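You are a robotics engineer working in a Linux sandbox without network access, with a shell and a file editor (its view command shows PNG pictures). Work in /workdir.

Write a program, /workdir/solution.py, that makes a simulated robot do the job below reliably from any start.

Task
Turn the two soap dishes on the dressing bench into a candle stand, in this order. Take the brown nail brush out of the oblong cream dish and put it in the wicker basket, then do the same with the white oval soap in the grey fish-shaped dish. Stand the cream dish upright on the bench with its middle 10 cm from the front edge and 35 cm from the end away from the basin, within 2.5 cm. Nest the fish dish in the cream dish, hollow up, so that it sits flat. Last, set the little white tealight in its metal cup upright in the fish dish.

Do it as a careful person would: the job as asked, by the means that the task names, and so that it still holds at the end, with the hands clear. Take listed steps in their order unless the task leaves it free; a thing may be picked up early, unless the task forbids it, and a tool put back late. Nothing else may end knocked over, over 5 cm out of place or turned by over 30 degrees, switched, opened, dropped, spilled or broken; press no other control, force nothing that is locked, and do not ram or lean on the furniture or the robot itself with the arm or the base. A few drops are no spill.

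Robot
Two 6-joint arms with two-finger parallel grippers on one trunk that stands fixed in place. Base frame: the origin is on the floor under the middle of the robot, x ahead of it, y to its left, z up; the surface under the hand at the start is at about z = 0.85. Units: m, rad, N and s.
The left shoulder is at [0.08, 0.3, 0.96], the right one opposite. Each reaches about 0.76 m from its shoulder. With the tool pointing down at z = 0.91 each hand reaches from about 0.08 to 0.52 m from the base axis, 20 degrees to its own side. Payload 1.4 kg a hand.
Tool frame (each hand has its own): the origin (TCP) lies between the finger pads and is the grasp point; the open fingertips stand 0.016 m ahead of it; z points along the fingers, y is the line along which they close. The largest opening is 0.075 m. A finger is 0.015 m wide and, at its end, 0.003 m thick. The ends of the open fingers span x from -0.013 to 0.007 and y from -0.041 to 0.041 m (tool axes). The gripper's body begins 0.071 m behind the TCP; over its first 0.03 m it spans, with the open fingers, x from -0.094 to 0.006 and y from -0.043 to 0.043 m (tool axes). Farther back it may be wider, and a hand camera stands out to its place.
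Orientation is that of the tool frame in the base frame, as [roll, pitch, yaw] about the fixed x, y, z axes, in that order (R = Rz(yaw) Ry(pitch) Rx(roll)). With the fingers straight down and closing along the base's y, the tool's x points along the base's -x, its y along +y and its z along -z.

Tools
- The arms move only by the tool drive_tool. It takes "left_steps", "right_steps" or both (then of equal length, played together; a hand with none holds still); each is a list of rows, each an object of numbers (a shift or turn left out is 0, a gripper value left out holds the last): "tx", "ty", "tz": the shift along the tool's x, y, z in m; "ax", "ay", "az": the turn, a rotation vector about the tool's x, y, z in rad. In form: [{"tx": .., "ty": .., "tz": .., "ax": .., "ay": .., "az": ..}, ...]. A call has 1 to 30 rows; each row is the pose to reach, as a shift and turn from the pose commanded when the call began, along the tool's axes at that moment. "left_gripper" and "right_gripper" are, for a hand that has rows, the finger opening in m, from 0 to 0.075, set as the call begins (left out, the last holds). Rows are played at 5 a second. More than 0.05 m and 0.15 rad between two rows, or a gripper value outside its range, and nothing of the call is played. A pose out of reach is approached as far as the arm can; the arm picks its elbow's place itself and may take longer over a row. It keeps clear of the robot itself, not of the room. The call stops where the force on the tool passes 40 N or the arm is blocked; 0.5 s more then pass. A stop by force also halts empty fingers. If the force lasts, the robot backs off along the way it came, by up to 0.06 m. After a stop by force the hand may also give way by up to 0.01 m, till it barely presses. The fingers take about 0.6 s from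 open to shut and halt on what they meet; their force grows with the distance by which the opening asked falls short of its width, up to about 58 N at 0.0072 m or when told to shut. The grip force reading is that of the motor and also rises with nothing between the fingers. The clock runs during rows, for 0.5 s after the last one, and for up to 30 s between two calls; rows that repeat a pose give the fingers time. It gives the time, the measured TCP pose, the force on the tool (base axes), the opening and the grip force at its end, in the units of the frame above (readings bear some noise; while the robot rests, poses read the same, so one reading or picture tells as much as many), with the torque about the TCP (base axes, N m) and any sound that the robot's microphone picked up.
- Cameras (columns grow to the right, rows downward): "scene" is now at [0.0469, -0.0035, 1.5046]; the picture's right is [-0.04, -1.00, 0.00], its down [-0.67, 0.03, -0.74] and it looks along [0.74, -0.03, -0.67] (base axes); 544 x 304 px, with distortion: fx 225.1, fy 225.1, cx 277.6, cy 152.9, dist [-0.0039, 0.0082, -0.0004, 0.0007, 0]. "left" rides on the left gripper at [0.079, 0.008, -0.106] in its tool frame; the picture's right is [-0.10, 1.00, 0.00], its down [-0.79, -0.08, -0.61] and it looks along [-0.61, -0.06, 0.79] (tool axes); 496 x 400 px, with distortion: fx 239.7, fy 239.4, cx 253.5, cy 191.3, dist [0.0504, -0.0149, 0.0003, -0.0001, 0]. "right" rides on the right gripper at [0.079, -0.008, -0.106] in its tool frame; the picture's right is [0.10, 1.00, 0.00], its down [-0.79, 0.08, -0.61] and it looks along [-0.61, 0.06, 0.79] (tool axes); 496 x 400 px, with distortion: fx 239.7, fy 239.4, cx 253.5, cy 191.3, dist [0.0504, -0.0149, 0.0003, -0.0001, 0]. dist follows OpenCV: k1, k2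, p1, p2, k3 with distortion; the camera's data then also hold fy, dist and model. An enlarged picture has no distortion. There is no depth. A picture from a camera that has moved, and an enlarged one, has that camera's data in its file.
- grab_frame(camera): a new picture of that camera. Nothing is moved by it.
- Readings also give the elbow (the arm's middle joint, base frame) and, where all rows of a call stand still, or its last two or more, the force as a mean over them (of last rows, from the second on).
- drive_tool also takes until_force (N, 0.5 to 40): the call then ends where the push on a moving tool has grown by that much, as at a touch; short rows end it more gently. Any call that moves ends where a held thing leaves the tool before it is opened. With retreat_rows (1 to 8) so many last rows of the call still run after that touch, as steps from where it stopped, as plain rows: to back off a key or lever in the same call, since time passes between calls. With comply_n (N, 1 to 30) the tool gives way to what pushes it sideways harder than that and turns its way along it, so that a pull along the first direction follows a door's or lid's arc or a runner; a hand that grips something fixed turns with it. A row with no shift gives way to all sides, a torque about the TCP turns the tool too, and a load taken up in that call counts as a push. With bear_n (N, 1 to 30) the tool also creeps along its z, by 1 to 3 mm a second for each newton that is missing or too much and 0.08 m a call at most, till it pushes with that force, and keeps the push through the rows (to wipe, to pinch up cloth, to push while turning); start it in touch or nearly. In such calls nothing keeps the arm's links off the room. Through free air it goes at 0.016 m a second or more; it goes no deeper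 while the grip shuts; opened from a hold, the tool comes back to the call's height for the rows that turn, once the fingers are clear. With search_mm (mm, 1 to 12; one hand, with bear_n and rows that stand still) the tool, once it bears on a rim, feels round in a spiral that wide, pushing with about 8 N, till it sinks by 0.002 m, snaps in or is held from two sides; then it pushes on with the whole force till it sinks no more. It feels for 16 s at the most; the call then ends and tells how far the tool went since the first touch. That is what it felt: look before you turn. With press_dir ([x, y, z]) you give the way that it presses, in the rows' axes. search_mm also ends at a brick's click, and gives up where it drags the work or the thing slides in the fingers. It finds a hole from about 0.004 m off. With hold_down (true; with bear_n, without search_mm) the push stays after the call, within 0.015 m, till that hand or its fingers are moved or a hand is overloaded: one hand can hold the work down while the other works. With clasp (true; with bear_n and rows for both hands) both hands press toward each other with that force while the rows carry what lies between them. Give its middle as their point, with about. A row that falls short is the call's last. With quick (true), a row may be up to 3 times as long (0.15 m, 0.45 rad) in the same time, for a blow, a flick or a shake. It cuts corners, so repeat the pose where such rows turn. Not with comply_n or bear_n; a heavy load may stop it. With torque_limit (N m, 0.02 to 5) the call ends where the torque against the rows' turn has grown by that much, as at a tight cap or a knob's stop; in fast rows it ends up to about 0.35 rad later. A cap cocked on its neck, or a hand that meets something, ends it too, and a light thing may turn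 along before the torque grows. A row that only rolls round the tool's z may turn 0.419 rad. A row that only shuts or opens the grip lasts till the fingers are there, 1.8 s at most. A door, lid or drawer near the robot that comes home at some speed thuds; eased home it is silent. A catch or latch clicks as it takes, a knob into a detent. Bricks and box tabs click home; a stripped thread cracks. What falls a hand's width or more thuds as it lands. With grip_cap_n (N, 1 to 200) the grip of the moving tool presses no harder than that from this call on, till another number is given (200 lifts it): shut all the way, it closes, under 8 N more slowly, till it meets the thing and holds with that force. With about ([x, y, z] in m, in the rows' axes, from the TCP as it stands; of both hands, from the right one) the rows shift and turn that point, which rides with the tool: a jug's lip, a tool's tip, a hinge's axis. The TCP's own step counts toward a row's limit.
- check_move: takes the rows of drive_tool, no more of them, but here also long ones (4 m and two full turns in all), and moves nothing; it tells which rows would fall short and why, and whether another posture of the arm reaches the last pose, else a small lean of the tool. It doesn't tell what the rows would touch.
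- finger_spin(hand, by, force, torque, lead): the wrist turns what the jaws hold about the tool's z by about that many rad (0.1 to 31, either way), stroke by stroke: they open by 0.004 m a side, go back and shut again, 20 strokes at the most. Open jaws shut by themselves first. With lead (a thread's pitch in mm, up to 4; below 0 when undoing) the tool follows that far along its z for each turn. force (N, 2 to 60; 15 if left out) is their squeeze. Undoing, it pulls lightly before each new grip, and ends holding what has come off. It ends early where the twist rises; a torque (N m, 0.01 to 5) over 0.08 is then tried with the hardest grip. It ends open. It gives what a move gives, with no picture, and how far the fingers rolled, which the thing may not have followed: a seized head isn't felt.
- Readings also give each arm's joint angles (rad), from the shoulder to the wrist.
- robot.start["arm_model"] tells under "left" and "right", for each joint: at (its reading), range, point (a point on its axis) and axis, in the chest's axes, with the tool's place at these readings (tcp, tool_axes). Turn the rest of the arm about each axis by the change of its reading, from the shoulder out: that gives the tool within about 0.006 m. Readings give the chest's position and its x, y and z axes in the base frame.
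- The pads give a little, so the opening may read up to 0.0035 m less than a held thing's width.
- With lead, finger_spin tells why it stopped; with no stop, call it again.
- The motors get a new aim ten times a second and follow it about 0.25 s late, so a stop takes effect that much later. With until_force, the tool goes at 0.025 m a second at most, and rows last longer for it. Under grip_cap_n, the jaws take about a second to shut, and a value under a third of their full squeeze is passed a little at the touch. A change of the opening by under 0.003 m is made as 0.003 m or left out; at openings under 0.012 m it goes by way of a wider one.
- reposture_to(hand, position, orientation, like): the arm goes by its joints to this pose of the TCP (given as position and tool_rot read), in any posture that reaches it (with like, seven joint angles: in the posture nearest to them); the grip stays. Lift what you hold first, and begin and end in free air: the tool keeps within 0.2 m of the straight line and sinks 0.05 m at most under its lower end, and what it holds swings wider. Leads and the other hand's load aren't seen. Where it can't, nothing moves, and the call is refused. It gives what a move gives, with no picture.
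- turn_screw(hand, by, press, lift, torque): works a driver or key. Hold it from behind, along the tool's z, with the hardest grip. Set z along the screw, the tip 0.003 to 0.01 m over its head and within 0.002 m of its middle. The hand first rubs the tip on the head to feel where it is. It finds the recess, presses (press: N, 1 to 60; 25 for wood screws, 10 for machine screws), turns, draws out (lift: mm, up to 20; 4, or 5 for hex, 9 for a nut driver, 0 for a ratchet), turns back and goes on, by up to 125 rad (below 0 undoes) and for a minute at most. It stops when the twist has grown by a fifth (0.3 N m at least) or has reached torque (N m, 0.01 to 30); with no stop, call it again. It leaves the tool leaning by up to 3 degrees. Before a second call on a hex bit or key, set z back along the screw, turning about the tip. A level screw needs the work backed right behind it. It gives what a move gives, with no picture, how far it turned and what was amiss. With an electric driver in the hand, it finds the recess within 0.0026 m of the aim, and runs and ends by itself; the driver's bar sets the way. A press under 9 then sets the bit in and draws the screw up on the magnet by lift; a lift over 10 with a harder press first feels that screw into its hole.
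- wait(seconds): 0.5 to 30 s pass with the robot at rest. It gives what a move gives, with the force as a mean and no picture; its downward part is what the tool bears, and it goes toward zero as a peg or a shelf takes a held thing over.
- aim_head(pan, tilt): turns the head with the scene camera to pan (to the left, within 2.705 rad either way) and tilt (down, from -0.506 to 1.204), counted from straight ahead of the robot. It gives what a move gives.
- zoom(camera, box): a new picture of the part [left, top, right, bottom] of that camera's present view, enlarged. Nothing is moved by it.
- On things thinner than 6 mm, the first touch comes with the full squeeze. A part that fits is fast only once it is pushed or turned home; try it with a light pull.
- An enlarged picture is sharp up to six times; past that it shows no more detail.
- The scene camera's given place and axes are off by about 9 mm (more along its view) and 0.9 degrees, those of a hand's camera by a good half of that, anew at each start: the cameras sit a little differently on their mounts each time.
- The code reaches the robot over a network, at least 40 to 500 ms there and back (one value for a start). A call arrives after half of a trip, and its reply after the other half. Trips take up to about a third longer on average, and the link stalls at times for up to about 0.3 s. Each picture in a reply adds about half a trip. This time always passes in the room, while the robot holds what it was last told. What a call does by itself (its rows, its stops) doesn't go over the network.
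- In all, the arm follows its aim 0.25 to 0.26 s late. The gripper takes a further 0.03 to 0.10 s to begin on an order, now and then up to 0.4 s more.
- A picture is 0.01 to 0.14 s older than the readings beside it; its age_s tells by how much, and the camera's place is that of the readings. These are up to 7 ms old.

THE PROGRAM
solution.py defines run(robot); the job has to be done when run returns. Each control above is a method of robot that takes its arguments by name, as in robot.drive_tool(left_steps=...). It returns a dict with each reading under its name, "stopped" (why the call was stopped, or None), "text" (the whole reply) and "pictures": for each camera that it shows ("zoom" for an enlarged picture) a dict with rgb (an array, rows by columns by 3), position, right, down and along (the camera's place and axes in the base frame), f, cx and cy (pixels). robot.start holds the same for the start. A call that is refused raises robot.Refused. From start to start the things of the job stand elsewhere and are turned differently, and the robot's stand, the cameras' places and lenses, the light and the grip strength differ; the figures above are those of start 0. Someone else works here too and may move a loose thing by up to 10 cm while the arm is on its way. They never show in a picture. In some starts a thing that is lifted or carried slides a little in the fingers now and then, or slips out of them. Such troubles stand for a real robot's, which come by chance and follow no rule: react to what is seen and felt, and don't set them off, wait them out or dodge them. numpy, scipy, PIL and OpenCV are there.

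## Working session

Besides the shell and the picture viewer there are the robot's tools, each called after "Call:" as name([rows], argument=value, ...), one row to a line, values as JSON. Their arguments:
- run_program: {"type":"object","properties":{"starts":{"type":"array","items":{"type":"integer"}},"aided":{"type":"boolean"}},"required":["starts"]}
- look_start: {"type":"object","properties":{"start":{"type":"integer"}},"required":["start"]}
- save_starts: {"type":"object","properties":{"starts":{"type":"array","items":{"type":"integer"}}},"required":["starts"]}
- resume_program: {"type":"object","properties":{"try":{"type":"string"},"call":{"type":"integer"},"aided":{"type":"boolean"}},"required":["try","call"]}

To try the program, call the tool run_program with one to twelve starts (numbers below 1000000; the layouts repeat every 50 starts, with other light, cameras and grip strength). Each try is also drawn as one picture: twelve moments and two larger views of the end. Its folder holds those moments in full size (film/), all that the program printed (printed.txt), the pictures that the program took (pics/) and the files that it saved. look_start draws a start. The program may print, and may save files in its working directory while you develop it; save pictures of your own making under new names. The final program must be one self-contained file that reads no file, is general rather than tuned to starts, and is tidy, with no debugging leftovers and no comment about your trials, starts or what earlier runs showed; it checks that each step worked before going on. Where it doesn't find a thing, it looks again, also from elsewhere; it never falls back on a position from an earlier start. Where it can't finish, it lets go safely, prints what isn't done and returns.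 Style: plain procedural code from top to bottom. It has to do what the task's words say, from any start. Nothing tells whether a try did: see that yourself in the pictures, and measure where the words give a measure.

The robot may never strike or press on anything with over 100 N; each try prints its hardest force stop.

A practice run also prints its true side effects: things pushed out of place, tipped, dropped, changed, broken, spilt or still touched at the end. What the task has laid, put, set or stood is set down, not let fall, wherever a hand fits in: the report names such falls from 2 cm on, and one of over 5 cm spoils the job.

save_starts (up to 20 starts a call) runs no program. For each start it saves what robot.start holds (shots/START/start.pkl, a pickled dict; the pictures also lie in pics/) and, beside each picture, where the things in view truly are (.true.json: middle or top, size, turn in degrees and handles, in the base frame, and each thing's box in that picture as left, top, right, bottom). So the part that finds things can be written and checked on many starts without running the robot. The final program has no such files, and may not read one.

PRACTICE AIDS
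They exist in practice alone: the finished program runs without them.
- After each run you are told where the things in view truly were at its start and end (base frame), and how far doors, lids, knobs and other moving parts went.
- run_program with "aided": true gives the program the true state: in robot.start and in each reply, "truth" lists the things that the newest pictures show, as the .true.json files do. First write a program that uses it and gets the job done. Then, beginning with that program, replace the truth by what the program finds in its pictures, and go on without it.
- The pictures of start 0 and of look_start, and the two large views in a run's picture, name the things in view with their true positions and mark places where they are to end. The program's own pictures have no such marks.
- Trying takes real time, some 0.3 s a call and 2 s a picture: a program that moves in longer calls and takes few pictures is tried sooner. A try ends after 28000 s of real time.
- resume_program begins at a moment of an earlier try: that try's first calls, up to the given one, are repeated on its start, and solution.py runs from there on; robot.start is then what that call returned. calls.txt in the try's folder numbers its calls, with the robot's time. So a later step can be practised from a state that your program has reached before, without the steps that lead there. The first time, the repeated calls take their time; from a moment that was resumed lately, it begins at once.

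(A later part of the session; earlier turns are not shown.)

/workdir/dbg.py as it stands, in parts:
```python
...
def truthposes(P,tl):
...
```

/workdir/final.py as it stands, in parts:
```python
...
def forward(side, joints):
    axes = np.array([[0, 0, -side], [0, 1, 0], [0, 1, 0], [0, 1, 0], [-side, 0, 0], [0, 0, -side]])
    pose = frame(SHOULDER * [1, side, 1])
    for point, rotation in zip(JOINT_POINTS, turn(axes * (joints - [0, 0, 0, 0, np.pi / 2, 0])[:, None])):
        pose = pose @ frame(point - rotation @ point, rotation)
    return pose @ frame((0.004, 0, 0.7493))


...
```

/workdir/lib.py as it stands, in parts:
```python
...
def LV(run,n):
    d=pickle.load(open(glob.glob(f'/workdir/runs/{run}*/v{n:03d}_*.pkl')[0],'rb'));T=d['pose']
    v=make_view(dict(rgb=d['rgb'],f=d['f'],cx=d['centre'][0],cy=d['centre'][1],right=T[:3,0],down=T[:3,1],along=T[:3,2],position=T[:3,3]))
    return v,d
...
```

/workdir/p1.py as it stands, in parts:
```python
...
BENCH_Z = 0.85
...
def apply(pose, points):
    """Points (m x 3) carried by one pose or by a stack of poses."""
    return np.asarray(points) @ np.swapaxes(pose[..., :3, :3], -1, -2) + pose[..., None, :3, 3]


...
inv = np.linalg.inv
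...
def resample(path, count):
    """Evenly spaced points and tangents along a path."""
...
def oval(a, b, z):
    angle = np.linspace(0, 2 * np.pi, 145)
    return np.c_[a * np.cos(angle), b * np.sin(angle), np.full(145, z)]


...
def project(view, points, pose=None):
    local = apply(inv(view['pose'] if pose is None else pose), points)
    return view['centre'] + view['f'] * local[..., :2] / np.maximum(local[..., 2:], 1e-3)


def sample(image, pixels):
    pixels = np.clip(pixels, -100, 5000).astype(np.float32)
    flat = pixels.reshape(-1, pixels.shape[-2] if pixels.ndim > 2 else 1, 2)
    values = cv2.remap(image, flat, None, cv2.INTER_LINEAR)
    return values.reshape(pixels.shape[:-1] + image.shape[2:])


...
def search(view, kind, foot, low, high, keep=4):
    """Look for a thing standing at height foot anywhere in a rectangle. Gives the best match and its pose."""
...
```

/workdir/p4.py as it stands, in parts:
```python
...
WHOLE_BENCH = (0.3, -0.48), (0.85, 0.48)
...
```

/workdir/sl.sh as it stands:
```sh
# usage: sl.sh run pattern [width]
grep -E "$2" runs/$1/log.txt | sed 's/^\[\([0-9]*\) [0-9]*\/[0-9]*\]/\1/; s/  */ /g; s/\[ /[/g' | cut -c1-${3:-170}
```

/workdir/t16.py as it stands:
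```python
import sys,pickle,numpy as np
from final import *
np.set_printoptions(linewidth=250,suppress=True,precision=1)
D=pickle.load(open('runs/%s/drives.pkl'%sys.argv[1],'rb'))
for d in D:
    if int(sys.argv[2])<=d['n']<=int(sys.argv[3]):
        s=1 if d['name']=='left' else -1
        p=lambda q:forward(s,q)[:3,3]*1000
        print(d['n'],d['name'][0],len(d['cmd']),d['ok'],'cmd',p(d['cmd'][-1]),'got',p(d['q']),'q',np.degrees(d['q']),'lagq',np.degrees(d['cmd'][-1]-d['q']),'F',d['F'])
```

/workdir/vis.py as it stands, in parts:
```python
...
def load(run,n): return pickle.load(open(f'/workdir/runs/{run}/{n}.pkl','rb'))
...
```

Call:
run_program(starts=[158,155,122,137], aided=true)

```text
start 158: the program ran to its end; ended at 369 s after 179 calls; force stops 0; side effects: none; picture: runs/022_start158/film.png
truly, at the start (base frame, m): worn nail brush middle [0.51, -0.08, 0.876], turned 180.0 degrees; guest basket top [0.7, 0.06, 0.858], turned -90.0 degrees; guest soap middle [0.51, 0.2, 0.871], turned -180.0 degrees; soap dish middle [0.51, -0.08, 0.862], turned 180.0 degrees; dressing bench top top [0.79, -0.36, 0.85], turned -180.0 degrees; fish soap dish middle [0.499, 0.2, 0.865], turned 180.0 degrees; soap dish top [0.51, -0.08, 0.86], turned 180.0 degrees; tealight middle [0.528, -0.283, 0.858], turned 124.0 degrees; spa dish top [0.51, 0.2, 0.854], turned 180.0 degrees; bench top left drawer middle [0.624, 0.171, 0.634], slid to 0.0 (shut 0.0, open 0.43); guest basket middle [0.7, 0.06, 0.9], turned -90.0 degrees; comb middle [0.79, -0.49, 0.852], turned 174.0 degrees; face cloth middle [0.839, -0.266, 0.853], its own corners [[0.997, -0.111, 0.853], [0.695, -0.108, 0.853], [0.687, -0.412, 0.853], [0.989, -0.414, 0.853]], 100%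 lying open; linen cupboard left door middle [0.434, -0.205, 0.449], turned to 0.0 degrees (shut 0.0, open 100.0)
truly, at the end (base frame, m): worn nail brush middle [0.683, 0.122, 0.871], turned 178.0 degrees; guest basket top [0.7, 0.06, 0.858], turned -90.0 degrees; guest soap middle [0.699, 0.019, 0.875], turned -174.0 degrees; soap dish middle [0.497, 0.061, 0.862], turned 179.0 degrees; dressing bench top top [0.79, -0.36, 0.85], turned -180.0 degrees; fish soap dish middle [0.499, 0.2, 0.865], turned -180.0 degrees; soap dish top [0.497, 0.061, 0.86], turned 179.0 degrees; tealight middle [0.528, -0.283, 0.858], turned 124.0 degrees; spa dish top [0.51, 0.2, 0.854], turned -180.0 degrees
truly, parts that move: bench top left drawer slides from 0 (shut) to 430 (open) mm: 0 at the start, 0 to 0 on the way, 0 at the end; linen cupboard left door turns from 0 (shut) to 100 (open) degrees: 0 at the start, 0 to 0 on the way, 0 at the end; towel warmer switch turns from -7 (shut) to 7 (open) degrees: -7 at the start, -7 to -7 on the way, -7 at the end; towel warmer door turns from 0 (shut) to 110 (open) degrees: 0 at the start, 0 to 0 on the way, 0 at the end
Not done: nest the fish dish flat in the cream dish
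Not done: set the tealight in the fish dish

start 155: the program ran to its end; ended at 615 s after 287 calls; force stops 0; side effects: guest soap was dropped, not set down; guest soap was let fall 13 cm into its place; picture: runs/022_start155/film.png
truly, at the start (base frame, m): worn nail brush middle [0.41, -0.08, 0.876], turned 180.0 degrees; guest basket top [0.624, 0.058, 0.858], turned 84.0 degrees; guest soap middle [0.41, 0.2, 0.871], turned -180.0 degrees; soap dish middle [0.41, -0.08, 0.862], turned 180.0 degrees; dressing bench top top [0.69, -0.36, 0.85], turned -180.0 degrees; fish soap dish middle [0.399, 0.2, 0.865], turned 180.0 degrees; soap dish top [0.41, -0.08, 0.86], turned 180.0 degrees; tealight middle [0.493, -0.292, 0.858], turned 15.0 degrees; spa dish top [0.41, 0.2, 0.854], turned 180.0 degrees; bench top left drawer middle [0.524, 0.171, 0.634], slid to 0.0 (shut 0.0, open 0.43); guest basket middle [0.624, 0.058, 0.9], turned 84.0 degrees; face cloth middle [0.739, -0.266, 0.853], its own corners [[0.897, -0.111, 0.853], [0.595, -0.108, 0.853], [0.587, -0.412, 0.853], [0.889, -0.414, 0.853]], 100% lying open; hairbrush middle [0.7, -0.591, 0.87], turned -168.0 degrees
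truly, at the end (base frame, m): worn nail brush middle [0.606, 0.124, 0.871], turned 173.0 degrees; guest basket top [0.625, 0.058, 0.858], turned 84.0 degrees; guest soap middle [0.683, -0.032, 0.875], turned -86.0 degrees; soap dish middle [0.39, 0.049, 0.862], turned 178.0 degrees; dressing bench top top [0.69, -0.36, 0.85], turned -180.0 degrees; fish soap dish middle [0.379, 0.049, 0.88], turned 177.0 degrees; soap dish top [0.39, 0.049, 0.86], turned 178.0 degrees; tealight middle [0.39, 0.048, 0.877], turned -94.0 degrees; spa dish top [0.39, 0.048, 0.869], turned 177.0 degrees; towel warmer switch middle [0.428, 0.63, 0.834], turned to -7.0 degrees (shut -7.0, open 7.0); towel warmer door middle [0.427, 0.779, 0.999], turned to 0.0 degrees (shut 0.0, open 110.0)
truly, parts that move: bench top left drawer slides from 0 (shut) to 430 (open) mm: 0 at the start, 0 to 0 on the way, 0 at the end; towel warmer door turns from 0 (shut) to 110 (open) degrees: 0 at the start, 0 to 0 on the way, 0 at the end; towel warmer switch turns from -7 (shut) to 7 (open) degrees: -7 at the start, -7 to -7 on the way, -7 at the end; linen cupboard left door turns from 0 (shut) to 100 (open) degrees: 0 at the start, 0 to 0 on the way, 0 at the end

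start 122: the program ran to its end; ended at 351 s after 186 calls; force stops 0; side effects: none; picture: runs/022_start122/film.png
truly, at the start (base frame, m): worn nail brush middle [0.41, -0.03, 0.876], turned 180.0 degrees; guest basket top [0.649, 0.099, 0.858], turned 90.0 degrees; guest soap middle [0.41, 0.25, 0.871], turned -180.0 degrees; soap dish middle [0.41, -0.03, 0.862], turned 180.0 degrees; dressing bench top top [0.69, -0.31, 0.85], turned -180.0 degrees; fish soap dish middle [0.399, 0.25, 0.865], turned 180.0 degrees; soap dish top [0.41, -0.03, 0.86], turned 180.0 degrees; tealight middle [0.531, -0.22, 0.858], turned -159.0 degrees; spa dish top [0.41, 0.25, 0.854], turned 180.0 degrees; bench top left drawer middle [0.524, 0.221, 0.634], slid to 0.0 (shut 0.0, open 0.43); face cloth middle [0.739, -0.216, 0.853], its own corners [[0.897, -0.061, 0.853], [0.595, -0.058, 0.853], [0.587, -0.362, 0.853], [0.889, -0.364, 0.853]], 100% lying open; hairbrush middle [0.7, -0.541, 0.87], turned -168.0 degrees; guest basket middle [0.649, 0.099, 0.9], turned 90.0 degrees; lid middle [0.65, -0.66, 0.898], turned -90.0 degrees
truly, at the end (base frame, m): worn nail brush middle [0.633, 0.165, 0.871], turned 180.0 degrees; guest basket top [0.649, 0.099, 0.858], turned 90.0 degrees; guest soap middle [0.636, 0.05, 0.875], turned -172.0 degrees; soap dish middle [0.399, 0.11, 0.862], turned 179.0 degrees; dressing bench top top [0.69, -0.31, 0.85], turned -180.0 degrees; fish soap dish middle [0.388, 0.11, 0.88], turned 179.0 degrees; soap dish top [0.399, 0.11, 0.86], turned 179.0 degrees; tealight middle [0.399, 0.112, 0.877], turned -80.0 degrees; spa dish top [0.399, 0.11, 0.869], turned 179.0 degrees
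truly, parts that move: bench top left drawer slides from 0 (shut) to 430 (open) mm: 0 at the start, 0 to 0 on the way, 0 at the end; towel warmer door turns from 0 (shut) to 110 (open) degrees: 0 at the start, 0 to 0 on the way, 0 at the end; towel warmer switch turns from -7 (shut) to 7 (open) degrees: -7 at the start, -7 to -7 on the way, -7 at the end; linen cupboard left door turns from 0 (shut) to 100 (open) degrees: 0 at the start, 0 to 0 on the way, 0 at the end

start 137: the program ran to its end; ended at 815 s after 430 calls; force stops 0; side effects: none; picture: runs/022_start137/film.png
truly, at the start (base frame, m): worn nail brush middle [0.46, -0.08, 0.876], turned 180.0 degrees; guest basket top [0.681, 0.065, 0.858], turned 98.0 degrees; guest soap middle [0.46, 0.2, 0.871], turned -180.0 degrees; soap dish middle [0.46, -0.08, 0.862], turned 180.0 degrees; dressing bench top top [0.74, -0.36, 0.85], turned -180.0 degrees; fish soap dish middle [0.449, 0.2, 0.865], turned 180.0 degrees; soap dish top [0.46, -0.08, 0.86], turned 180.0 degrees; tealight middle [0.496, -0.304, 0.858], turned 155.0 degrees; spa dish top [0.46, 0.2, 0.854], turned 180.0 degrees; bench top left drawer middle [0.574, 0.171, 0.634], slid to 0.0 (shut 0.0, open 0.43); guest basket middle [0.681, 0.065, 0.9], turned 98.0 degrees; comb middle [0.74, -0.49, 0.852], turned 174.0 degrees; face cloth middle [0.789, -0.266, 0.853], its own corners [[0.947, -0.111, 0.853], [0.645, -0.108, 0.853], [0.637, -0.412, 0.853], [0.939, -0.414, 0.853]], 100% lying open; hairbrush middle [0.75, -0.591, 0.87], turned -168.0 degrees; linen cupboard left door middle [0.384, -0.205, 0.449], turned to 0.0 degrees (shut 0.0, open 100.0)
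truly, at the end (base frame, m): worn nail brush middle [0.648, 0.12, 0.871], turned -175.0 degrees; guest basket top [0.681, 0.065, 0.858], turned 98.0 degrees; guest soap middle [0.677, 0.013, 0.875], turned -164.0 degrees; soap dish middle [0.45, 0.061, 0.862], turned -178.0 degrees; dressing bench top top [0.74, -0.36, 0.85], turned -180.0 degrees; fish soap dish middle [0.439, 0.061, 0.88], turned -179.0 degrees; soap dish top [0.45, 0.061, 0.86], turned -178.0 degrees; tealight middle [0.449, 0.063, 0.877], turned -119.0 degrees; spa dish top [0.45, 0.061, 0.869], turned -179.0 degrees; towel warmer switch middle [0.478, 0.63, 0.834], turned to -7.0 degrees (shut -7.0, open 7.0); towel warmer door middle [0.477, 0.779, 0.999], turned to 0.0 degrees (shut 0.0, open 110.0)
truly, parts that move: bench top left drawer slides from 0 (shut) to 430 (open) mm: 0 at the start, 0 to 0 on the way, 0 at the end; linen cupboard left door turns from 0 (shut) to 100 (open) degrees: 0 at the start, 0 to 0 on the way, 0 at the end; towel warmer door turns from 0 (shut) to 110 (open) degrees: 0 at the start, 0 to 0 on the way, 0 at the end; towel warmer switch turns from -7 (shut) to 7 (open) degrees: -7 at the start, -7 to -7 on the way, -7 at the end
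```

```bash
cd /workdir; tail -qn1 runs/022*/log.txt; cat > sr.sh <<'E'
# usage: sr.sh run from to [width] [pattern]
awk -F'[][ ]' -v a=$2 -v b=$3 '($2>=a&&$2<=b)' runs/$1/log.txt | grep -E "${5:-.}" | sed 's/^\[\([0-9]*\) [0-9]*\/[0-9]*\]/\1/; s/  */ /g; s/\[ /[/g' | cut -c1-${4:-200}
E
sh sl.sh 022_start158 'MOVE|PICK|RELEASE|!!|SEEK|FAILED|Trace|Error|HEADCH' 110; echo; sh sl.sh 022_start155 'MOVE|PICK|RELEASE|!!|SEEK|FAILED|Trace|Error|HEADCH' 110;  echo; sh sl.sh 022_start137 'MOVE|PICK|RELEASE|!!|SEEK|FAILED|Trace|Error|HEADCH' 110
```

```text
[186 350/693] end 693s real cpu 66 MB 209
[430 814/1914] end 1914s real cpu 133 MB 210
[287 613/1195] end 1195s real cpu 107 MB 210
[179 369/648] end 648s real cpu 65 MB 227
41 MOVE brush left basket [0.0, 0.0] 1.17
56 PICK brush True 0.0355
67 RELEASE 0.0495
91 SEEK soap True
91 MOVE soap left basket [0.0, 0.0] 1.05
101 PICK soap True 0.0452
111 RELEASE 0.0592
121 MOVE cream right bench [0.1, -0.35] 0.22
134 PICK cream True 0.0035
145 RELEASE 0.0175
179 SEEK fish False

9 MOVE brush left basket [0.0, 0.0] 0.89
20 PICK brush True 0.0353
31 RELEASE 0.0494
41 MOVE soap left basket [0.0, 0.0] 2.02
51 PICK soap True 0.0452
54 !! drive_tool stopped in row 18 (left hand): the held thing left the tool; the commanded pose is now the me
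54 PUT FAILED 0.0296
55 RELEASE 0.0433
65 MOVE cream right bench [0.1, -0.35] 0.13
74 PICK cream True 0.0034
77 !! drive_tool stopped in row 11 (right hand): the held thing left the tool; the commanded pose is now the m
77 PUT FAILED 0.0
78 RELEASE 0.0141
86 MOVE fish left cream [0.0, 0.0] 0.39
96 PICK fish True 0.0034
120 RELEASE 0.0175
128 PICK fish True 0.0034
139 RELEASE 0.0175
150 MOVE tealight right fish [0.0, 0.0] 0.49
166 PICK tealight True 0.0372
178 RELEASE 0.0513
188 MOVE tealight left bench [0.1, -0.19] 0.76
199 PICK tealight True 0.0372
208 RELEASE 0.0513
218 MOVE fish right cream [0.0, 0.0] 0.73
228 PICK fish True 0.0034
246 RELEASE 0.0175
256 MOVE tealight left fish [0.0, 0.0] 0.62
268 PICK tealight True 0.0372
276 RELEASE 0.0509

9 MOVE brush left basket [0.0, 0.0] 1.32
20 PICK brush True 0.0354
31 RELEASE 0.0493
41 MOVE soap left basket [0.0, 0.0] 2.47
51 PICK soap True 0.0452
65 RELEASE 0.0592
75 MOVE cream right bench [0.1, -0.35] 0.15
84 PICK cream True 0.0034
92 RELEASE 0.0173
100 MOVE fish left cream [0.0, 0.0] 0.45
110 PICK fish True 0.0034
146 RELEASE 0.0173
150 PICK fish True 0.0068
187 RELEASE 0.0207
191 PICK fish True 0.0034
207 RELEASE 0.0177
212 PICK fish True 0.0037
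225 RELEASE 0.0177
237 MOVE fish right cream [0.0, 0.0] 0.77
248 PICK fish True 0.0037
291 RELEASE 0.0173
299 PICK fish True 0.0034
320 PUT FAILED 0.0034
328 RELEASE 0.0173
336 MOVE cream left bench [0.1, -0.35] 0.13
347 PICK cream True 0.0034
356 RELEASE 0.0173
366 MOVE fish right cream [0.0, 0.0] 0.79
375 PICK fish True 0.0034
392 RELEASE 0.0173
402 MOVE tealight right fish [0.0, 0.0] 0.70
412 PICK tealight True 0.0374
420 RELEASE 0.0513
```

View /workdir/runs/022_start155/film.png

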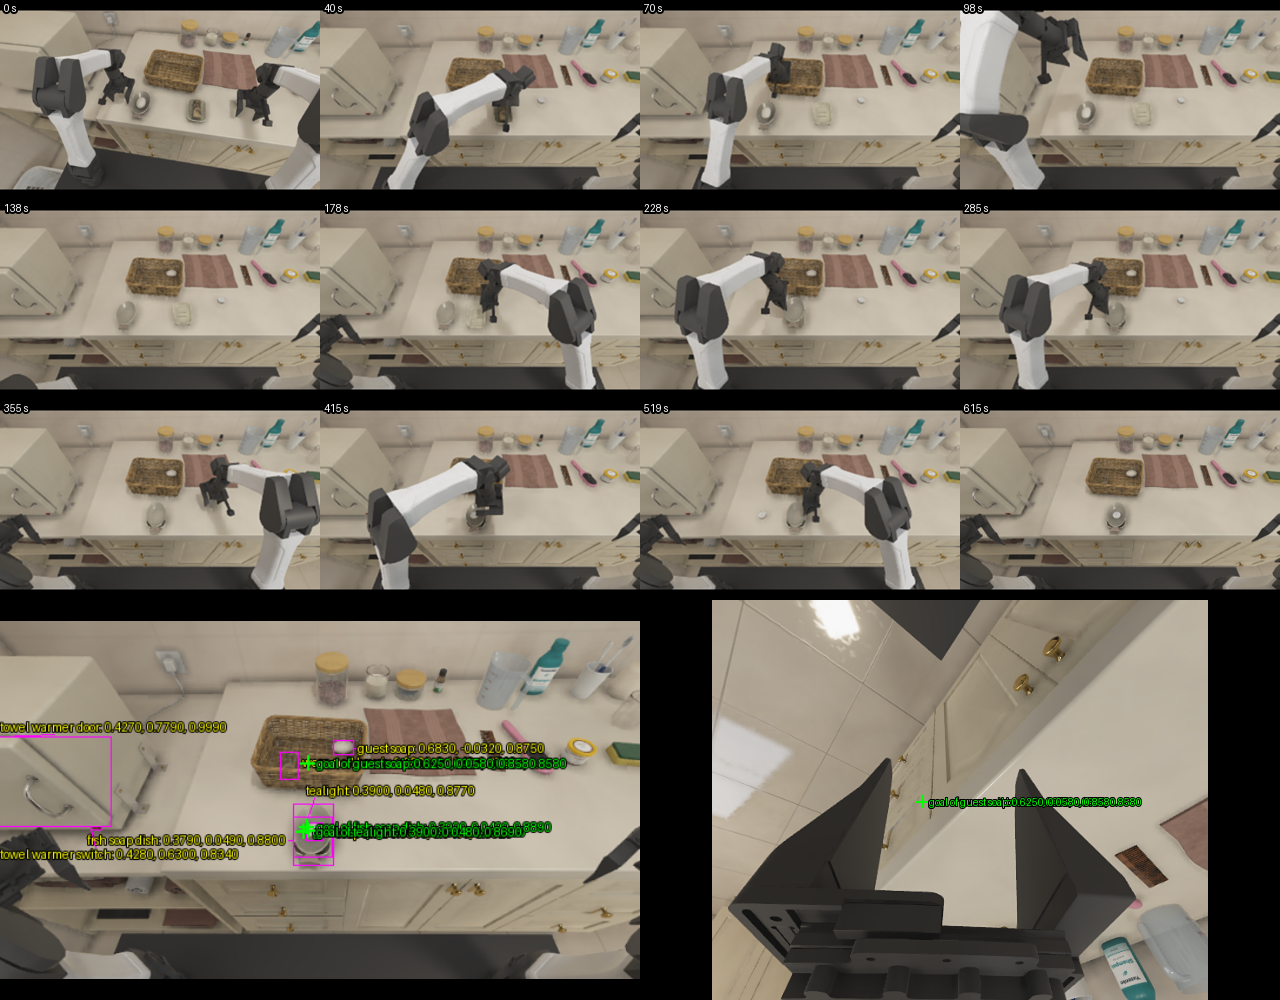

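```bash
cd /workdir && export OMP_NUM_THREADS=1 OPENBLAS_NUM_THREADS=1; sh sr.sh 022_start155 41 65 220; python3 t16.py 022_start155 50 55; sh sr.sh 022_start158 0 41 200 'survey'; cat lib.py
```

```text
41 survey bas(615.1 48.4 850.0 y84) cre(401.2 -87.1 850.0 y-1) fis(403.7 191.0 850.0 y-1) soa(403.2 191.2 854.0 y179) tea(482.9 -300.0 850.0 y0) ben(293.4 403.0 850.0 y-0) bru(601.8 113.1 859.5 y-7)
41 cre [0.41, -0.079, 0.862] y180.0 t0 | fis [0.399, 0.2, 0.865] y180.0 t0 | bru [0.606, 0.125, 0.871] y173.0 t0 | soa [0.41, 0.2, 0.871] y-180.0 t0 | tea [0.493, -0.292, 0.858] y15.0 t0
41 inbasket brush True
41 MOVE soap left basket [0.0, 0.0] 2.02
44 look left tcp (428.7 165.3 970.9 y-175 l161.1) corr [2.3 3.9 -0.6 -0.4 -0.4 -0.1] bas 0.69/1 cre 0.59/0 fis 0.58/1 soa 0.97/0
48 look left tcp (401.6 190.6 912.3 y179 l179.5) corr [-0.4 -0.9 0.3 -0.1 -0.2 0. ] bas 0.31/0 fis 0.75/1 soa 0.96/0
50 down left True (401.2 191.2 878.5 y179 l179.8) miss [-0.8 0.5 -1.3 -0. 0.3 -0.2] lag [-0.7 -0.5 -4.4] F [1.0, 0.0, 1.1]
51 shut 0.0452 19.2
51 PICK soap True 0.0452
53 look left tcp (398.7 191.7 885.8 y179 l178.6) corr [1.4 -1. -1.7 -0.1 -0.3 0. ] bas 0.17/0 fis 0.78/1
53 held 0.33 [0. 0. 0. 0. 0. 0.] (400.2 191.7 861.2 y179 l1.2) soap true [0.408, 0.201, 0.881] yaw 180.0 tilt 1 foot 0.864
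54 !! drive_tool stopped in row 18 (left hand): the held thing left the tool; the commanded pose is now the measured one ['heard: thud']
54 PUT FAILED 0.0296
55 RELEASE 0.0433
65 survey bas(615.9 48.1 850.0 y84) cre(401.2 -87.1 850.0 y-1) fis(403.6 191.1 850.0 y-1) tea(482.9 -300.0 850.0 y0) ben(293.4 403.0 850.0 y-0) bru(601.8 113.1 859.5 y-7) soa(585.9 17.6 858.0 y-178)
65 cre [0.41, -0.079, 0.862] y180.0 t0 | fis [0.399, 0.2, 0.865] y180.0 t0 | bru [0.606, 0.124, 0.871] y173.0 t0 | soa [0.683, -0.032, 0.875] y-86.0 t0 | tea [0.493, -0.292, 0.858] y15.0 t0
65 inbasket soap True
65 MOVE cream right bench [0.1, -0.35] 0.13
50 l 5 True cmd [407.5 199.  871.2] got [408.2 199.5 875.6] q [14.5 33.6 85.  62.6 90.5 15. ] lagq [ 0.2  0.7 -0.  -0.1  0.2 -0. ] F [1.0, 0.0, 1.1]
51 l 3 True cmd [407.5 199.  871.2] got [408.2 199.5 875.1] q [14.6 33.6 85.1 62.5 90.6 15.2] lagq [ 0.2  0.7 -0.2  0.1  0.1 -0.2] F [1.2, 0.4, 2.0]
52 l 5 True cmd [407.9 199.  891.2] got [405.3 200.5 886. ] q [14.5 33.5 83.  65.9 90.6 15. ] lagq [ 0.2 -0.1 -1.1  0.7  0.1 -0. ] F [-1.8, -1.0, -1.4]
54 l 19 False cmd [ 588.2   19.7 1014.7] got [ 578.6   33.2 1009.5] q [26.1 49.7 33.6 56.3 92.1 23.8] lagq [ 0.8  1.9 -3.1 -1.8  0.4  0.7] F [11.3, -5.4, 2.9]
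55 l 3 True cmd [ 578.6   33.2 1009.5] got [ 578.8   35.1 1008.2] q [25.9 49.5 34.1 56.1 92.  23.7] lagq [ 0.2  0.2 -0.5  0.2  0.   0. ] F [-0.1, -0.6, -0.6]
9 survey bas(683.8 72.4 850.0 y91) cre(496.9 -69.9 850.0 y-179) bru(496.8 -69.4 861.5 y-179)
13 survey bas(687.0 74.3 850.0 y91) cre(498.7 -68.2 850.0 y-179) bru(499.9 -67.8 861.5 y-179)
18 survey bas(683.1 70.1 850.0 y91) cre(496.4 -72.2 850.0 y1) bru(496.2 -71.9 861.5 y1)
22 survey bas(683.8 72.4 850.0 y91) cre(496.4 -70.1 850.0 y1) bru(496.5 -69.8 861.5 y1)
27 survey bas(685.1 74.7 850.0 y91) cre(497.8 -67.5 850.0 y1) bru(497.9 -67.1 861.5 y1)
31 survey bas(688.1 75.2 850.0 y91) cre(499.8 -67.3 850.0 y1) bru(500.0 -66.8 861.5 y0)
36 survey bas(682.8 71.4 850.0 y91) cre(495.8 -70.8 850.0 y1) bru(495.6 -70.5 861.5 y1)
40 survey bas(685.2 73.6 850.0 y91) cre(497.1 -68.8 850.0 y1) bru(497.2 -68.4 861.5 y1)
import sys,pickle,json,time,glob
exec(open('/workdir/final.py').read())
import types;P=types.SimpleNamespace(**globals())
from dbg import truthposes,draw
from vis import mont
np.set_printoptions(linewidth=220,suppress=True,precision=3)
def LV(run,n):
    d=pickle.load(open(glob.glob(f'/workdir/runs/{run}*/v{n:03d}_*.pkl')[0],'rb'));T=d['pose']
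    v=make_view(dict(rgb=d['rgb'],f=d['f'],cx=d['centre'][0],cy=d['centre'][1],right=T[:3,0],down=T[:3,1],along=T[:3,2],position=T[:3,3]))
    return v,d
def crop(v,p,h,s):
    u=project(v,[p])[0];im=cv2.getRectSubPix(v['rgb'],(2*h,2*h),(float(u[0]),float(u[1])))
    return cv2.resize(im,None,fx=s,fy=s,interpolation=cv2.INTER_CUBIC)
```

```bash
cd /workdir && export OMP_NUM_THREADS=1 OPENBLAS_NUM_THREADS=1; grep -H 'left the tool' runs/0*/log.txt | cut -c6-110; cat > t18.py <<'E'
import glob,pickle,numpy as np
from final import *
np.set_printoptions(linewidth=250,suppress=True,precision=0)
for f in sorted(glob.glob('runs/0*/drives.pkl')):
    D=pickle.load(open(f,'rb'))
    for i,d in enumerate(D):
        if not d['ok'] and d.get('held'):
            try:
                s=1 if d['name']=='left' else -1
                print(f[5:18],d['n'],d['held'],len(d['cmd']),'from',forward(s,d['q0'])[:3,3]*1000,'stop',forward(s,d['q'])[:3,3]*1000,'to',forward(s,d['cmd'][-1])[:3,3]*1000)
            except Exception as e: print(f,e)
E
python3 t18.py; grep -E '^5[1-5] ' runs/022_start155/calls.txt
```

```text
009_start3/log.txt:[52 124s] !! drive_tool stopped in row 8 (left hand): the held thing left the tool; th
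009_start3/log.txt:[73 173s] !! drive_tool stopped in row 4 (right hand): the held thing left the tool; t
010_start14/log.txt:[156 284/551] !! drive_tool stopped in row 8 (right hand): the held thing left the to
017_start7/log.txt:[135 265/578] !! drive_tool stopped in row 5 (left hand): the held thing left the tool
021_start101/log.txt:[117 269/520] !! drive_tool stopped in row 6 (left hand): the held thing left the to
022_start155/log.txt:[54 125/215] !! drive_tool stopped in row 18 (left hand): the held thing left the to
022_start155/log.txt:[77 178/304] !! drive_tool stopped in row 11 (right hand): the held thing left the t
010_start14/d 156 tealight 17 from [ 407. -201.  878.] stop [438. -94. 937.] to [402.  76. 972.]
017_start7/dr 135 fish 11 from [459. 295. 898.] stop [461. 234. 931.] to [446. 152. 934.]
021_start101/ 117 fish 12 from [505. 293. 891.] stop [512. 241. 974.] to [506. 153. 975.]
022_start155/ 54 soap 19 from [406. 200. 886.] stop [ 579.   33. 1009.] to [ 588.   20. 1015.]
022_start155/ 77 cream 11 from [ 403. -125.  879.] stop [394.  17. 913.] to [393.  20. 913.]
51 117.2 s drive_tool
52 119.0 s drive_tool
53 119.2 s grab_frame
54 125.0 s drive_tool
55 127.3 s drive_tool
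```

```bash
cd /workdir && export OMP_NUM_THREADS=1 OPENBLAS_NUM_THREADS=1; cat > t19.py <<'E'
from lib import *
v,d=LV('022_start158',9)
cv2.imwrite('o.png',v['rgb'][60:460,130:930,::-1])
tp=truthposes(d['truth']) if d['truth'] else None
for k in ('fish','soap','tealight'):
    import itertools
    hc=has_colour
    globals()['has_colour']=lambda *a:True
    m,T=search(v,k,BENCH_Z+0.005,*WHOLE_BENCH)
    globals()['has_colour']=hc
    print(k,m,T[:3,3],hc(v,k,T))
    for path in dict(fish=[oval(0.058, 0.038, 0.025),oval(0.004, 0.008, 0.026) + [-0.078, 0, 0]],soap=[oval(0.015, 0.01, 0.025)],tealight=[oval(0.011, 0.011, 0.016)])[k]:
        print('   ',np.median(sample(v['maps'],project(v,apply(T,resample(path,40)[0]))),0))
E
python3 t19.py
```

```text
Traceback (most recent call last):
  File "/workdir/t19.py", line 4, in <module>
    tp=truthposes(d['truth']) if d['truth'] else None
       ~~~~~~~~~~^^^^^^^^^^^^
TypeError: truthposes() missing 1 required positional argument: 'tl'
```

View /workdir/o.png

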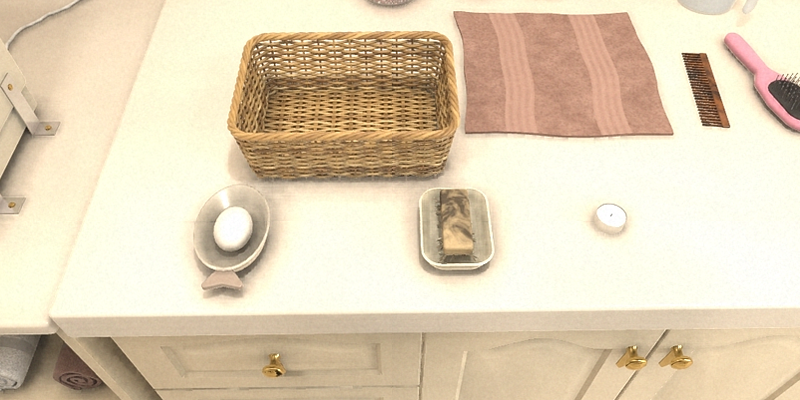

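```bash
cd /workdir && export OMP_NUM_THREADS=1 OPENBLAS_NUM_THREADS=1; sed -i '/^tp=/d' t19.py; python3 t19.py; cat > t20.py <<'E'
from lib import *
np.set_printoptions(precision=1)
import os,re
N=dict(cream='soap dish',fish='fish soap dish',brush='worn nail brush',soap='guest soap',tealight='tealight')
for run in sorted(glob.glob('runs/02[12]*')):
    out=[];last=None
    for f in sorted(glob.glob(run+'/v*_left.pkl')+glob.glob(run+'/v*_right.pkl')):
        d=pickle.load(open(f,'rb'))
        if not d['held']: last=None;continue
        k=d['held'][0];t=[t for t in d['truth'] or [] if t['name']==N[k] and 'centre' in t]
        if not t: continue
        tl=[t for t in d['truth'] if t['name']=='guest basket' and 'centre' in t]
        if tl: off=d['world']['basket'][:3,3]-tl[0]['centre'];off[2]=0
        p=apply(inv(d['tool']),[np.array(t[0]['centre'])+off])[0]*1000
        if last is None: first=p;out.append('\n  %s %s %s'%(d['n'],k,p))
        elif np.abs(p-first).max()>4: out.append('-> %s %s'%(d['n'],p-first))
        last=p
    print(run,' '.join(out))
E
python3 t20.py | sed 's/  */ /g' | cut -c1-170
```

```text
fish 0.0 [0.492 0.209 0.852] False
    [-0.324  0.091 -0.009]
    [-0.22   0.153 -0.036]
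soap 0.0 [0.494 0.21  0.853] False
    [ 0.05  -0.14  -0.035]
tealight 0.0 [ 0.514 -0.27   0.854] False
    [ 0.053 -0.143 -0.038]
runs/021_start101 
 22 brush [-5. 2.5 14.6] -> 25 [11.3 -0.1 14. ] 
 55 soap [-3.5 1.5 6.7] -> 58 [0. 1.3 9.7] 
 87 cream [ 6.9 38.7 27.3] 
 116 fish [ 15.2 -34.4 27.6] 
 139 fish [ 13.5 -33.4 27.2] 
 182 tealight [1.4 1.5 9.4] -> 185 [-0.3 -2. 4.8]
runs/021_start105 
 24 brush [5.5 0.3 9.9] -> 27 [ 5.4 0.4 -7.4] 
 53 soap [-0.6 -0.8 4.8] 
 82 cream [ 3.1 36.4 30.4] 
 108 fish [ 10.3 -35.8 30.9]
runs/021_start108 
 22 brush [3.3 1.5 8.6] 
 54 soap [-4.8 -0.1 4.5] 
 85 soap [-7.2 1.7 6.8] 
 118 cream [ 6.6 39.1 26.1] 
 144 fish [ 14.7 -35.9 26.3] 
 187 tealight [ 0.8 -0.6 10.6] 
 220 tealight [ 2.7 -0.9 10. ] -> 223 [ 0.2 -1.3 -6.1] 
 248 fish [13.3 37.1 25.1] 
 275 cream [14.6 39.1 23.7] 
 306 fish [21.7 38.9 21.7] -> 309 [-5.8 -2.3 1.7] -> 312 [-5.9 -3.4 3.3] -> 318 [-6.7 -3. 3.7] -> 322 [-7.3 -3.3 3.3] 
 345 tealight [2.2 1.3 9.3] -> 348 [-5.7 -1.3 4.7] 
 374 tealight [-5.6 -1.5 8. ] -> 377 [ 4.4 0.5 -1. ] 
 404 tealight [-5.5 -2. 8.7]
runs/021_start112 
 22 brush [2.6 5.1 8. ] -> 25 [-2.4 -4.5 4.7] 
 55 soap [-4.8 3.1 9. ] 
 87 cream [ 8. 41.8 24.4] 
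 116 fish [ 12.2 -31.5 27.3] 
 174 tealight [3.6 2.1 8. ] -> 177 [-9.4 -0.7 4.9]
runs/022_start122 
 22 brush [-3.8 2.4 12.7] -> 25 [-4.6 0. 3.6] 
 53 soap [-1.5 3. 5.9] -> 56 [ 0.1 -4.4 0.2] 
 84 cream [ 4.2 38.7 30.3] 
 110 fish [ 10.7 -30.7 29.1] 
 169 tealight [ 2.3 1.1 11.2] -> 172 [-5.2 -2. 2.4]
runs/022_start137 
 22 brush [7. 2. 4.2] -> 25 [-4.9 -1.4 6. ] 
 53 soap [-2.1 1.8 4.4] 
 86 cream [ 7.3 35.7 27.7] -> 88 [-4.3 3. 3.1] 
 112 fish [ 12.9 -31.8 28.8] -> 154 [-3.2 -4.5 -3.8] -> 160 [-3.4 -6.4 -5.3] -> 166 [-3.6 -7.2 -6.7] -> 172 [-4. -8.2 -5.4] -> 176 [-3.9 -9.3 -5.7] -> 181 [-3.6 -8.8 -7.5
 250 fish [14.6 37.4 26.9] -> 302 [-4.4 -2.9 2.4] -> 308 [-5.1 -4.9 2.7] -> 313 [-4.6 -5.7 2.4] -> 319 [-5.7 -6.2 2.2] -> 321 [-5.6 -6.2 2.3] -> 324 [-0.6 -5.1 0.3] 
 349 cream [ 3.4 -33.6 26.7] 
 377 fish [17.8 35. 25. ] -> 380 [-4.8 1.9 3.1] -> 384 [-4.2 1.4 3.3] -> 390 [-5.1 1.2 3.2] 
 414 tealight [ 3.3 -0.7 10.3] -> 417 [-5.2 1.2 3.2]
runs/022_start155 
 22 brush [ 4.3 -1. 8.2] -> 25 [1.4 1.9 4.4] 
 53 soap [-1. -0.6 4.8] 
 76 cream [ 1.7 35.1 27.9] 
 98 fish [ 11.1 -36.6 29.6] 
 168 tealight [-0.5 -3.9 11.9] -> 171 [2.8 5.8 6.3] 
 201 tealight [-5.3 -1.6 10.8] 
 230 fish [13.7 35. 28.5] 
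 270 tealight [-1. -2.6 10.8]
runs/022_start158 
 58 brush [-0.3 3.8 12.4] 
 103 soap [-6.7 2.9 3.4] -> 106 [ 1.9 -3.1 5.3] 
 136 cream [ 8.4 37.7 24.8]
```

```bash
cd /workdir && export OMP_NUM_THREADS=1 OPENBLAS_NUM_THREADS=1; grep -h ' held ' runs/02[12]*/log.txt | grep -v soap | python3 -c "
import sys,re
for l in sys.stdin:
    m=re.search(r'held ([\d.]+) \[([^\]]*)\].*\) (\w+) true',l)
    if m:
        v=[float(x) for x in m.group(2).split()]
        if max(abs(x) for x in v[:3])>2.5 or max(abs(x) for x in v[3:])>5: print(l.split()[0],m.group(3),m.group(1),v)
"; cat > t21.py <<'E'
from lib import *
ims=[]
for run,ns in (('021_start101',(55,58)),('021_start108',(54,57)),('021_start112',(55,58)),('022_start122',(53,56)),('022_start137',(53,56)),('022_start158',(103,106)),('022_start155',(53,))):
    for n in ns:
        try: v,d=LV(run,n)
        except Exception: continue
        im=v['rgb'][130:330,150:370].copy();cv2.putText(im,'%s %d'%(run[-3:],n),(2,12),0,0.45,(255,0,0),1);ims.append(im)
while len(ims)%5: ims.append(0*ims[0])
cv2.imwrite('o.png',np.vstack([np.hstack(ims[i:i+5]) for i in range(0,len(ims),5)])[...,::-1])
E
python3 t21.py
```

```text
[22 brush 0.65 [-2.7, 0.4, -1.4, -0.4, -1.7, -0.6]
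[25 brush 0.54 [16.1, 0.7, 5.4, -1.8, 9.6, -1.0]
[185 tealight 0.83 [2.9, -0.1, 2.4, -0.2, -1.7, 0.5]
[24 brush 0.72 [1.8, -0.4, -4.0, -0.2, 0.3, 0.0]
[108 fish 0.76 [-0.6, -0.4, -3.3, 1.5, 0.3, 0.4]
[144 fish 0.74 [-0.2, -0.5, -3.1, 2.0, 0.5, 0.4]
[248 fish 0.75 [-2.4, 0.8, -5.2, -2.1, -2.3, 0.5]
[306 fish 0.81 [-1.9, 0.5, -2.8, -1.6, -0.8, 0.8]
[374 tealight 0.94 [-4.2, -0.3, -3.2, 0.3, -7.2, -0.1]
[377 tealight 0.69 [5.6, 0.1, -0.1, 0.4, -6.1, 0.3]
[404 tealight 0.73 [4.4, 0.0, 2.6, 0.3, -3.6, 0.1]
[407 tealight 0.67 [-3.0, -0.9, -3.4, 0.9, 6.9, 0.8]
[87 cream 0.69 [-0.1, -0.6, -4.2, 0.0, -0.6, -0.2]
[174 tealight 0.61 [-4.4, 0.1, -1.4, 0.2, -8.9, -0.1]
[177 tealight 0.59 [2.5, 0.4, 3.6, -0.1, 10.2, -0.3]
[22 brush 0.61 [-3.6, 0.6, -0.9, -0.3, -1.7, -0.8]
[87 cream 0.57 [0.1, -0.8, 4.7, 0.7, -1.4, -0.2]
[154 fish 0.76 [-0.8, -2.1, -6.4, 1.7, 3.6, -1.0]
[195 fish 0.84 [1.7, 0.1, -3.7, 0.1, -2.1, 0.1]
[217 fish 0.81 [-1.1, -0.0, -3.0, 0.2, -0.6, -0.1]
[250 fish 0.88 [-0.4, 0.3, -4.3, -2.2, 0.2, -0.3]
[98 fish 0.78 [-0.3, -0.2, -4.8, 1.3, 0.1, 0.9]
[131 fish 0.83 [3.1, -0.1, 0.8, 0.2, 0.7, 0.0]
[171 tealight 0.61 [4.6, -1.0, -2.2, 0.2, -1.1, -0.1]
[230 fish 0.86 [1.3, 0.9, -3.3, -2.1, -1.1, -0.5]
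[58 brush 0.73 [-1.6, 0.5, -2.7, -0.6, -1.9, -0.0]
```

View /workdir/o.png

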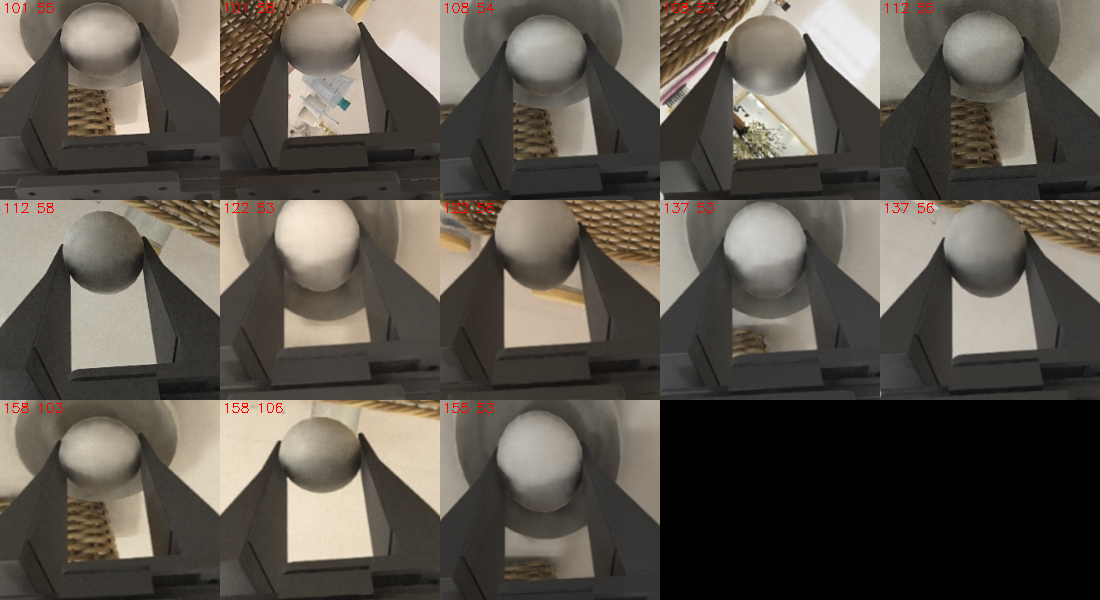

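```bash
cd /workdir && ls shots | wc -l; ls shots | sort -n | tr '\n' ' '; ls shots/3 shots/3/pics; cat t15.py; sed -n 1,30p dbg.py
```

```text
50
0 1 2 3 4 5 6 7 8 9 10 11 12 13 14 15 16 17 18 19 20 21 22 23 24 25 26 27 28 29 30 31 32 33 34 35 36 37 38 39 40 41 42 43 44 45 46 47 48 49 shots/3:
pics
start.pkl

shots/3/pics:
000_left.json
000_left.png
000_left.true.json
000_right.json
000_right.png
000_right.true.json
000_scene.json
000_scene.png
000_scene.true.json
from lib import *
import lib
def pz(T): return '(%.1f %.1f %.1f y%.0f)'%(*(T[:3,3]*1000),np.degrees(yaw_of(T)))
for run,ns in [('010_start0',[9]),('010_start7',[9]),('010_start14',[9,38,71,103,141,165,200])]:
  W={}
  for n in ns:
    v,d=LV(run,n);t=time.time()
    lib.head_view=lambda r,h:v;lib.watch_nest=lambda r,h,w,f,s:(f,1)
    survey(None,{},W);print(run,n,' '.join(k[:3]+pz(T) for k,T in W.items()),{k[:3]:round(m[0],2) for k,m in fit_world(v,W,LAYERS,None,v['pose'])[3].items()},'%.1f'%(time.time()-t))
for run,n in [('010_start14',k) for k in (21,85,90,118,120,125,155,177,179,184)][1:]:
    v,d=LV(run,n);v['pose']=d['mount'];k,h=d['held'];p,m=locate(v,k,h,[0.004, 0.0015, 0.004, 0.1 if k in RIMS else 0.03, 0.1, 0.05],np.zeros(3));print(n,k,'%.2f'%m,step_between(h,p)*np.repeat([1000,57.3],3))

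for n in (103,141,165,200):
    v,d=LV('010_start14',n);F=d['world']['fish'];F=standing(*F[:2,3],0.864 if n>103 else 0.85,yaw_of(F))
    F,m=locate(v,'fish',F,[0.004, 0.004, 0.001, 0.03, 0.1, 0.05],apply(F,[[0,0,0.029]])[0]);print(n,pz(F),Rotation.from_matrix(F[:3,:3]).as_euler('xyz',degrees=True),m)
from vis import load,mont
import json,pickle
def draw(P,view,things,cam=None,s=2,crop=None):
    cv2,np=P.cv2,P.np
    im=cv2.resize(view['rgb'],None,fx=s,fy=s,interpolation=cv2.INTER_CUBIC)
    cam=view['pose'] if cam is None else cam
    for k,T in things:
        e=P.find_edges(dict(view,pose=cam),k,T,3)
        h=(e['strength']*np.exp(-e['where']**2/2)).max(1)
        for u,a,sn in zip(e['pixels'],h,e['seen']):
            if np.abs(u).max()<3000: cv2.circle(im,(int((u[0]+.5)*s),int((u[1]+.5)*s)),1 if s>=2 else 0,((0,255,0) if a>0.4 else (255,0,0)) if sn else (0,0,255),-1)
    if crop is not None:
        u=P.project(view,[crop[0]],cam)[0]*s;h=crop[1]*s
        im=cv2.getRectSubPix(im,(int(2*h),int(2*h)),(float(u[0]),float(u[1])))
    return im
def truthposes(P,tl):
    np=P.np;tr={t['name']:t for t in tl if 'centre' in t and 'yaw' in t};o={}
    for k,n in dict(cream='soap dish',fish='fish soap dish',brush='worn nail brush',soap='guest soap',tealight='tealight',basket='guest basket').items():
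        if n in tr:
            t=tr[n];y=np.radians(t['yaw'])+np.pi;c=t['centre']
            o[k]=P.standing(c[0],c[1],t['foot_top_z'][0],y)
            if k=='fish': o[k]=o[k]@P.frame((0.011,0,0))
    for t in tl:
        if t['name']=='guest basket' and 'top' in t: o['basket']=P.standing(t['top'][0],t['top'][1],0.85,np.radians(t['yaw']))
    return o
```

Call:
save_starts(starts=[200,201,202,203,204,205,206,207,208,209,210,211,212,213,214,215,216,217,218,158])

```text
shots/200: start.pkl, pics/000_scene.true.json, pics/000_right.true.json, pics/000_left.true.json
shots/201: start.pkl, pics/000_scene.true.json, pics/000_right.true.json, pics/000_left.true.json
shots/202: start.pkl, pics/000_scene.true.json, pics/000_right.true.json, pics/000_left.true.json
shots/203: start.pkl, pics/000_scene.true.json, pics/000_right.true.json, pics/000_left.true.json
shots/204: start.pkl, pics/000_scene.true.json, pics/000_right.true.json, pics/000_left.true.json
shots/205: start.pkl, pics/000_scene.true.json, pics/000_right.true.json, pics/000_left.true.json
shots/206: start.pkl, pics/000_scene.true.json, pics/000_right.true.json, pics/000_left.true.json
shots/207: start.pkl, pics/000_scene.true.json, pics/000_right.true.json, pics/000_left.true.json
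shots/208: start.pkl, pics/000_scene.true.json, pics/000_right.true.json, pics/000_left.true.json
shots/209: start.pkl, pics/000_scene.true.json, pics/000_right.true.json, pics/000_left.true.json
shots/210: start.pkl, pics/000_scene.true.json, pics/000_right.true.json, pics/000_left.true.json
shots/211: start.pkl, pics/000_scene.true.json, pics/000_right.true.json, pics/000_left.true.json
shots/212: start.pkl, pics/000_scene.true.json, pics/000_right.true.json, pics/000_left.true.json
shots/213: start.pkl, pics/000_scene.true.json, pics/000_right.true.json, pics/000_left.true.json
shots/214: start.pkl, pics/000_scene.true.json, pics/000_right.true.json, pics/000_left.true.json
shots/215: start.pkl, pics/000_scene.true.json, pics/000_right.true.json, pics/000_left.true.json
shots/216: start.pkl, pics/000_scene.true.json, pics/000_right.true.json, pics/000_left.true.json
shots/217: start.pkl, pics/000_scene.true.json, pics/000_right.true.json, pics/000_left.true.json
shots/218: start.pkl, pics/000_scene.true.json, pics/000_right.true.json, pics/000_left.true.json
shots/158: start.pkl, pics/000_scene.true.json, pics/000_right.true.json, pics/000_left.true.json
```

```bash
cd /workdir && export OMP_NUM_THREADS=1 OPENBLAS_NUM_THREADS=1; cat > t22.py <<'E'
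from lib import *
import os
rows=[]
for s in sorted(os.listdir('shots'),key=int):
    st=pickle.load(open('shots/%s/start.pkl'%s,'rb'));r=[]
    for c in ('scene','left','right'):
        im=st['pictures'][c]['rgb'].astype(float);g=im.mean(2);r+=list(np.median(im[g>np.percentile(g,65)],0))
    rows.append([int(s)]+r)
rows=np.array(rows,int)
for j in (1,4,7): print(np.percentile(rows[:,j:j+3],[0,10,50,90,100],axis=0).astype(int).tolist())
print(rows[np.argsort(-rows[:,1])[:10]]);print(rows[np.argsort(rows[:,1])[:4]])
w=np.log(rows[:,1]/rows[:,3]);print(rows[np.argsort(-w)[:4]]);print(rows[np.argsort(w)[:4]])
E
python3 t22.py
```

```text
[[156, 158, 140], [178, 170, 156], [192, 182, 166], [211, 199, 181], [255, 254, 230]]
[[150, 144, 129], [172, 163, 144], [190, 177, 161], [203, 194, 176], [230, 219, 201]]
[[148, 141, 134], [172, 162, 146], [190, 180, 165], [213, 205, 192], [255, 248, 226]]
[[158 255 254 230 208 195 169 213 213 200]
 [ 13 217 203 182 193 181 161 213 205 186]
 [209 216 200 180 166 170 160 200 187 169]
 [ 39 215 205 187 166 155 139 184 180 168]
 [211 214 204 188 225 212 197 201 199 192]
 [ 14 213 196 176 183 177 161 203 193 180]
 [ 27 211 195 179 197 182 167 181 175 162]
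 [206 211 198 179 192 178 160 190 176 160]
 [ 26 210 200 184 201 190 167 193 186 172]
 [  5 210 195 176 168 168 158 210 209 196]]
[[214 156 170 163 192 186 171 217 207 194]
 [ 24 174 168 157 200 186 167 191 184 169]
 [204 175 158 140 183 165 145 193 186 171]
 [ 35 177 168 156 176 165 147 176 170 155]]
[[204 175 158 140 183 165 145 193 186 171]
 [ 33 202 182 163 200 187 167 192 189 179]
 [202 194 177 157 191 173 150 183 169 152]
 [ 10 184 169 151 193 192 178 191 182 167]]
[[214 156 170 163 192 186 171 217 207 194]
 [ 22 196 202 190 179 170 152 190 178 156]
 [201 189 184 175 195 172 151 190 186 180]
 [ 37 180 173 165 182 172 155 196 182 165]]
```

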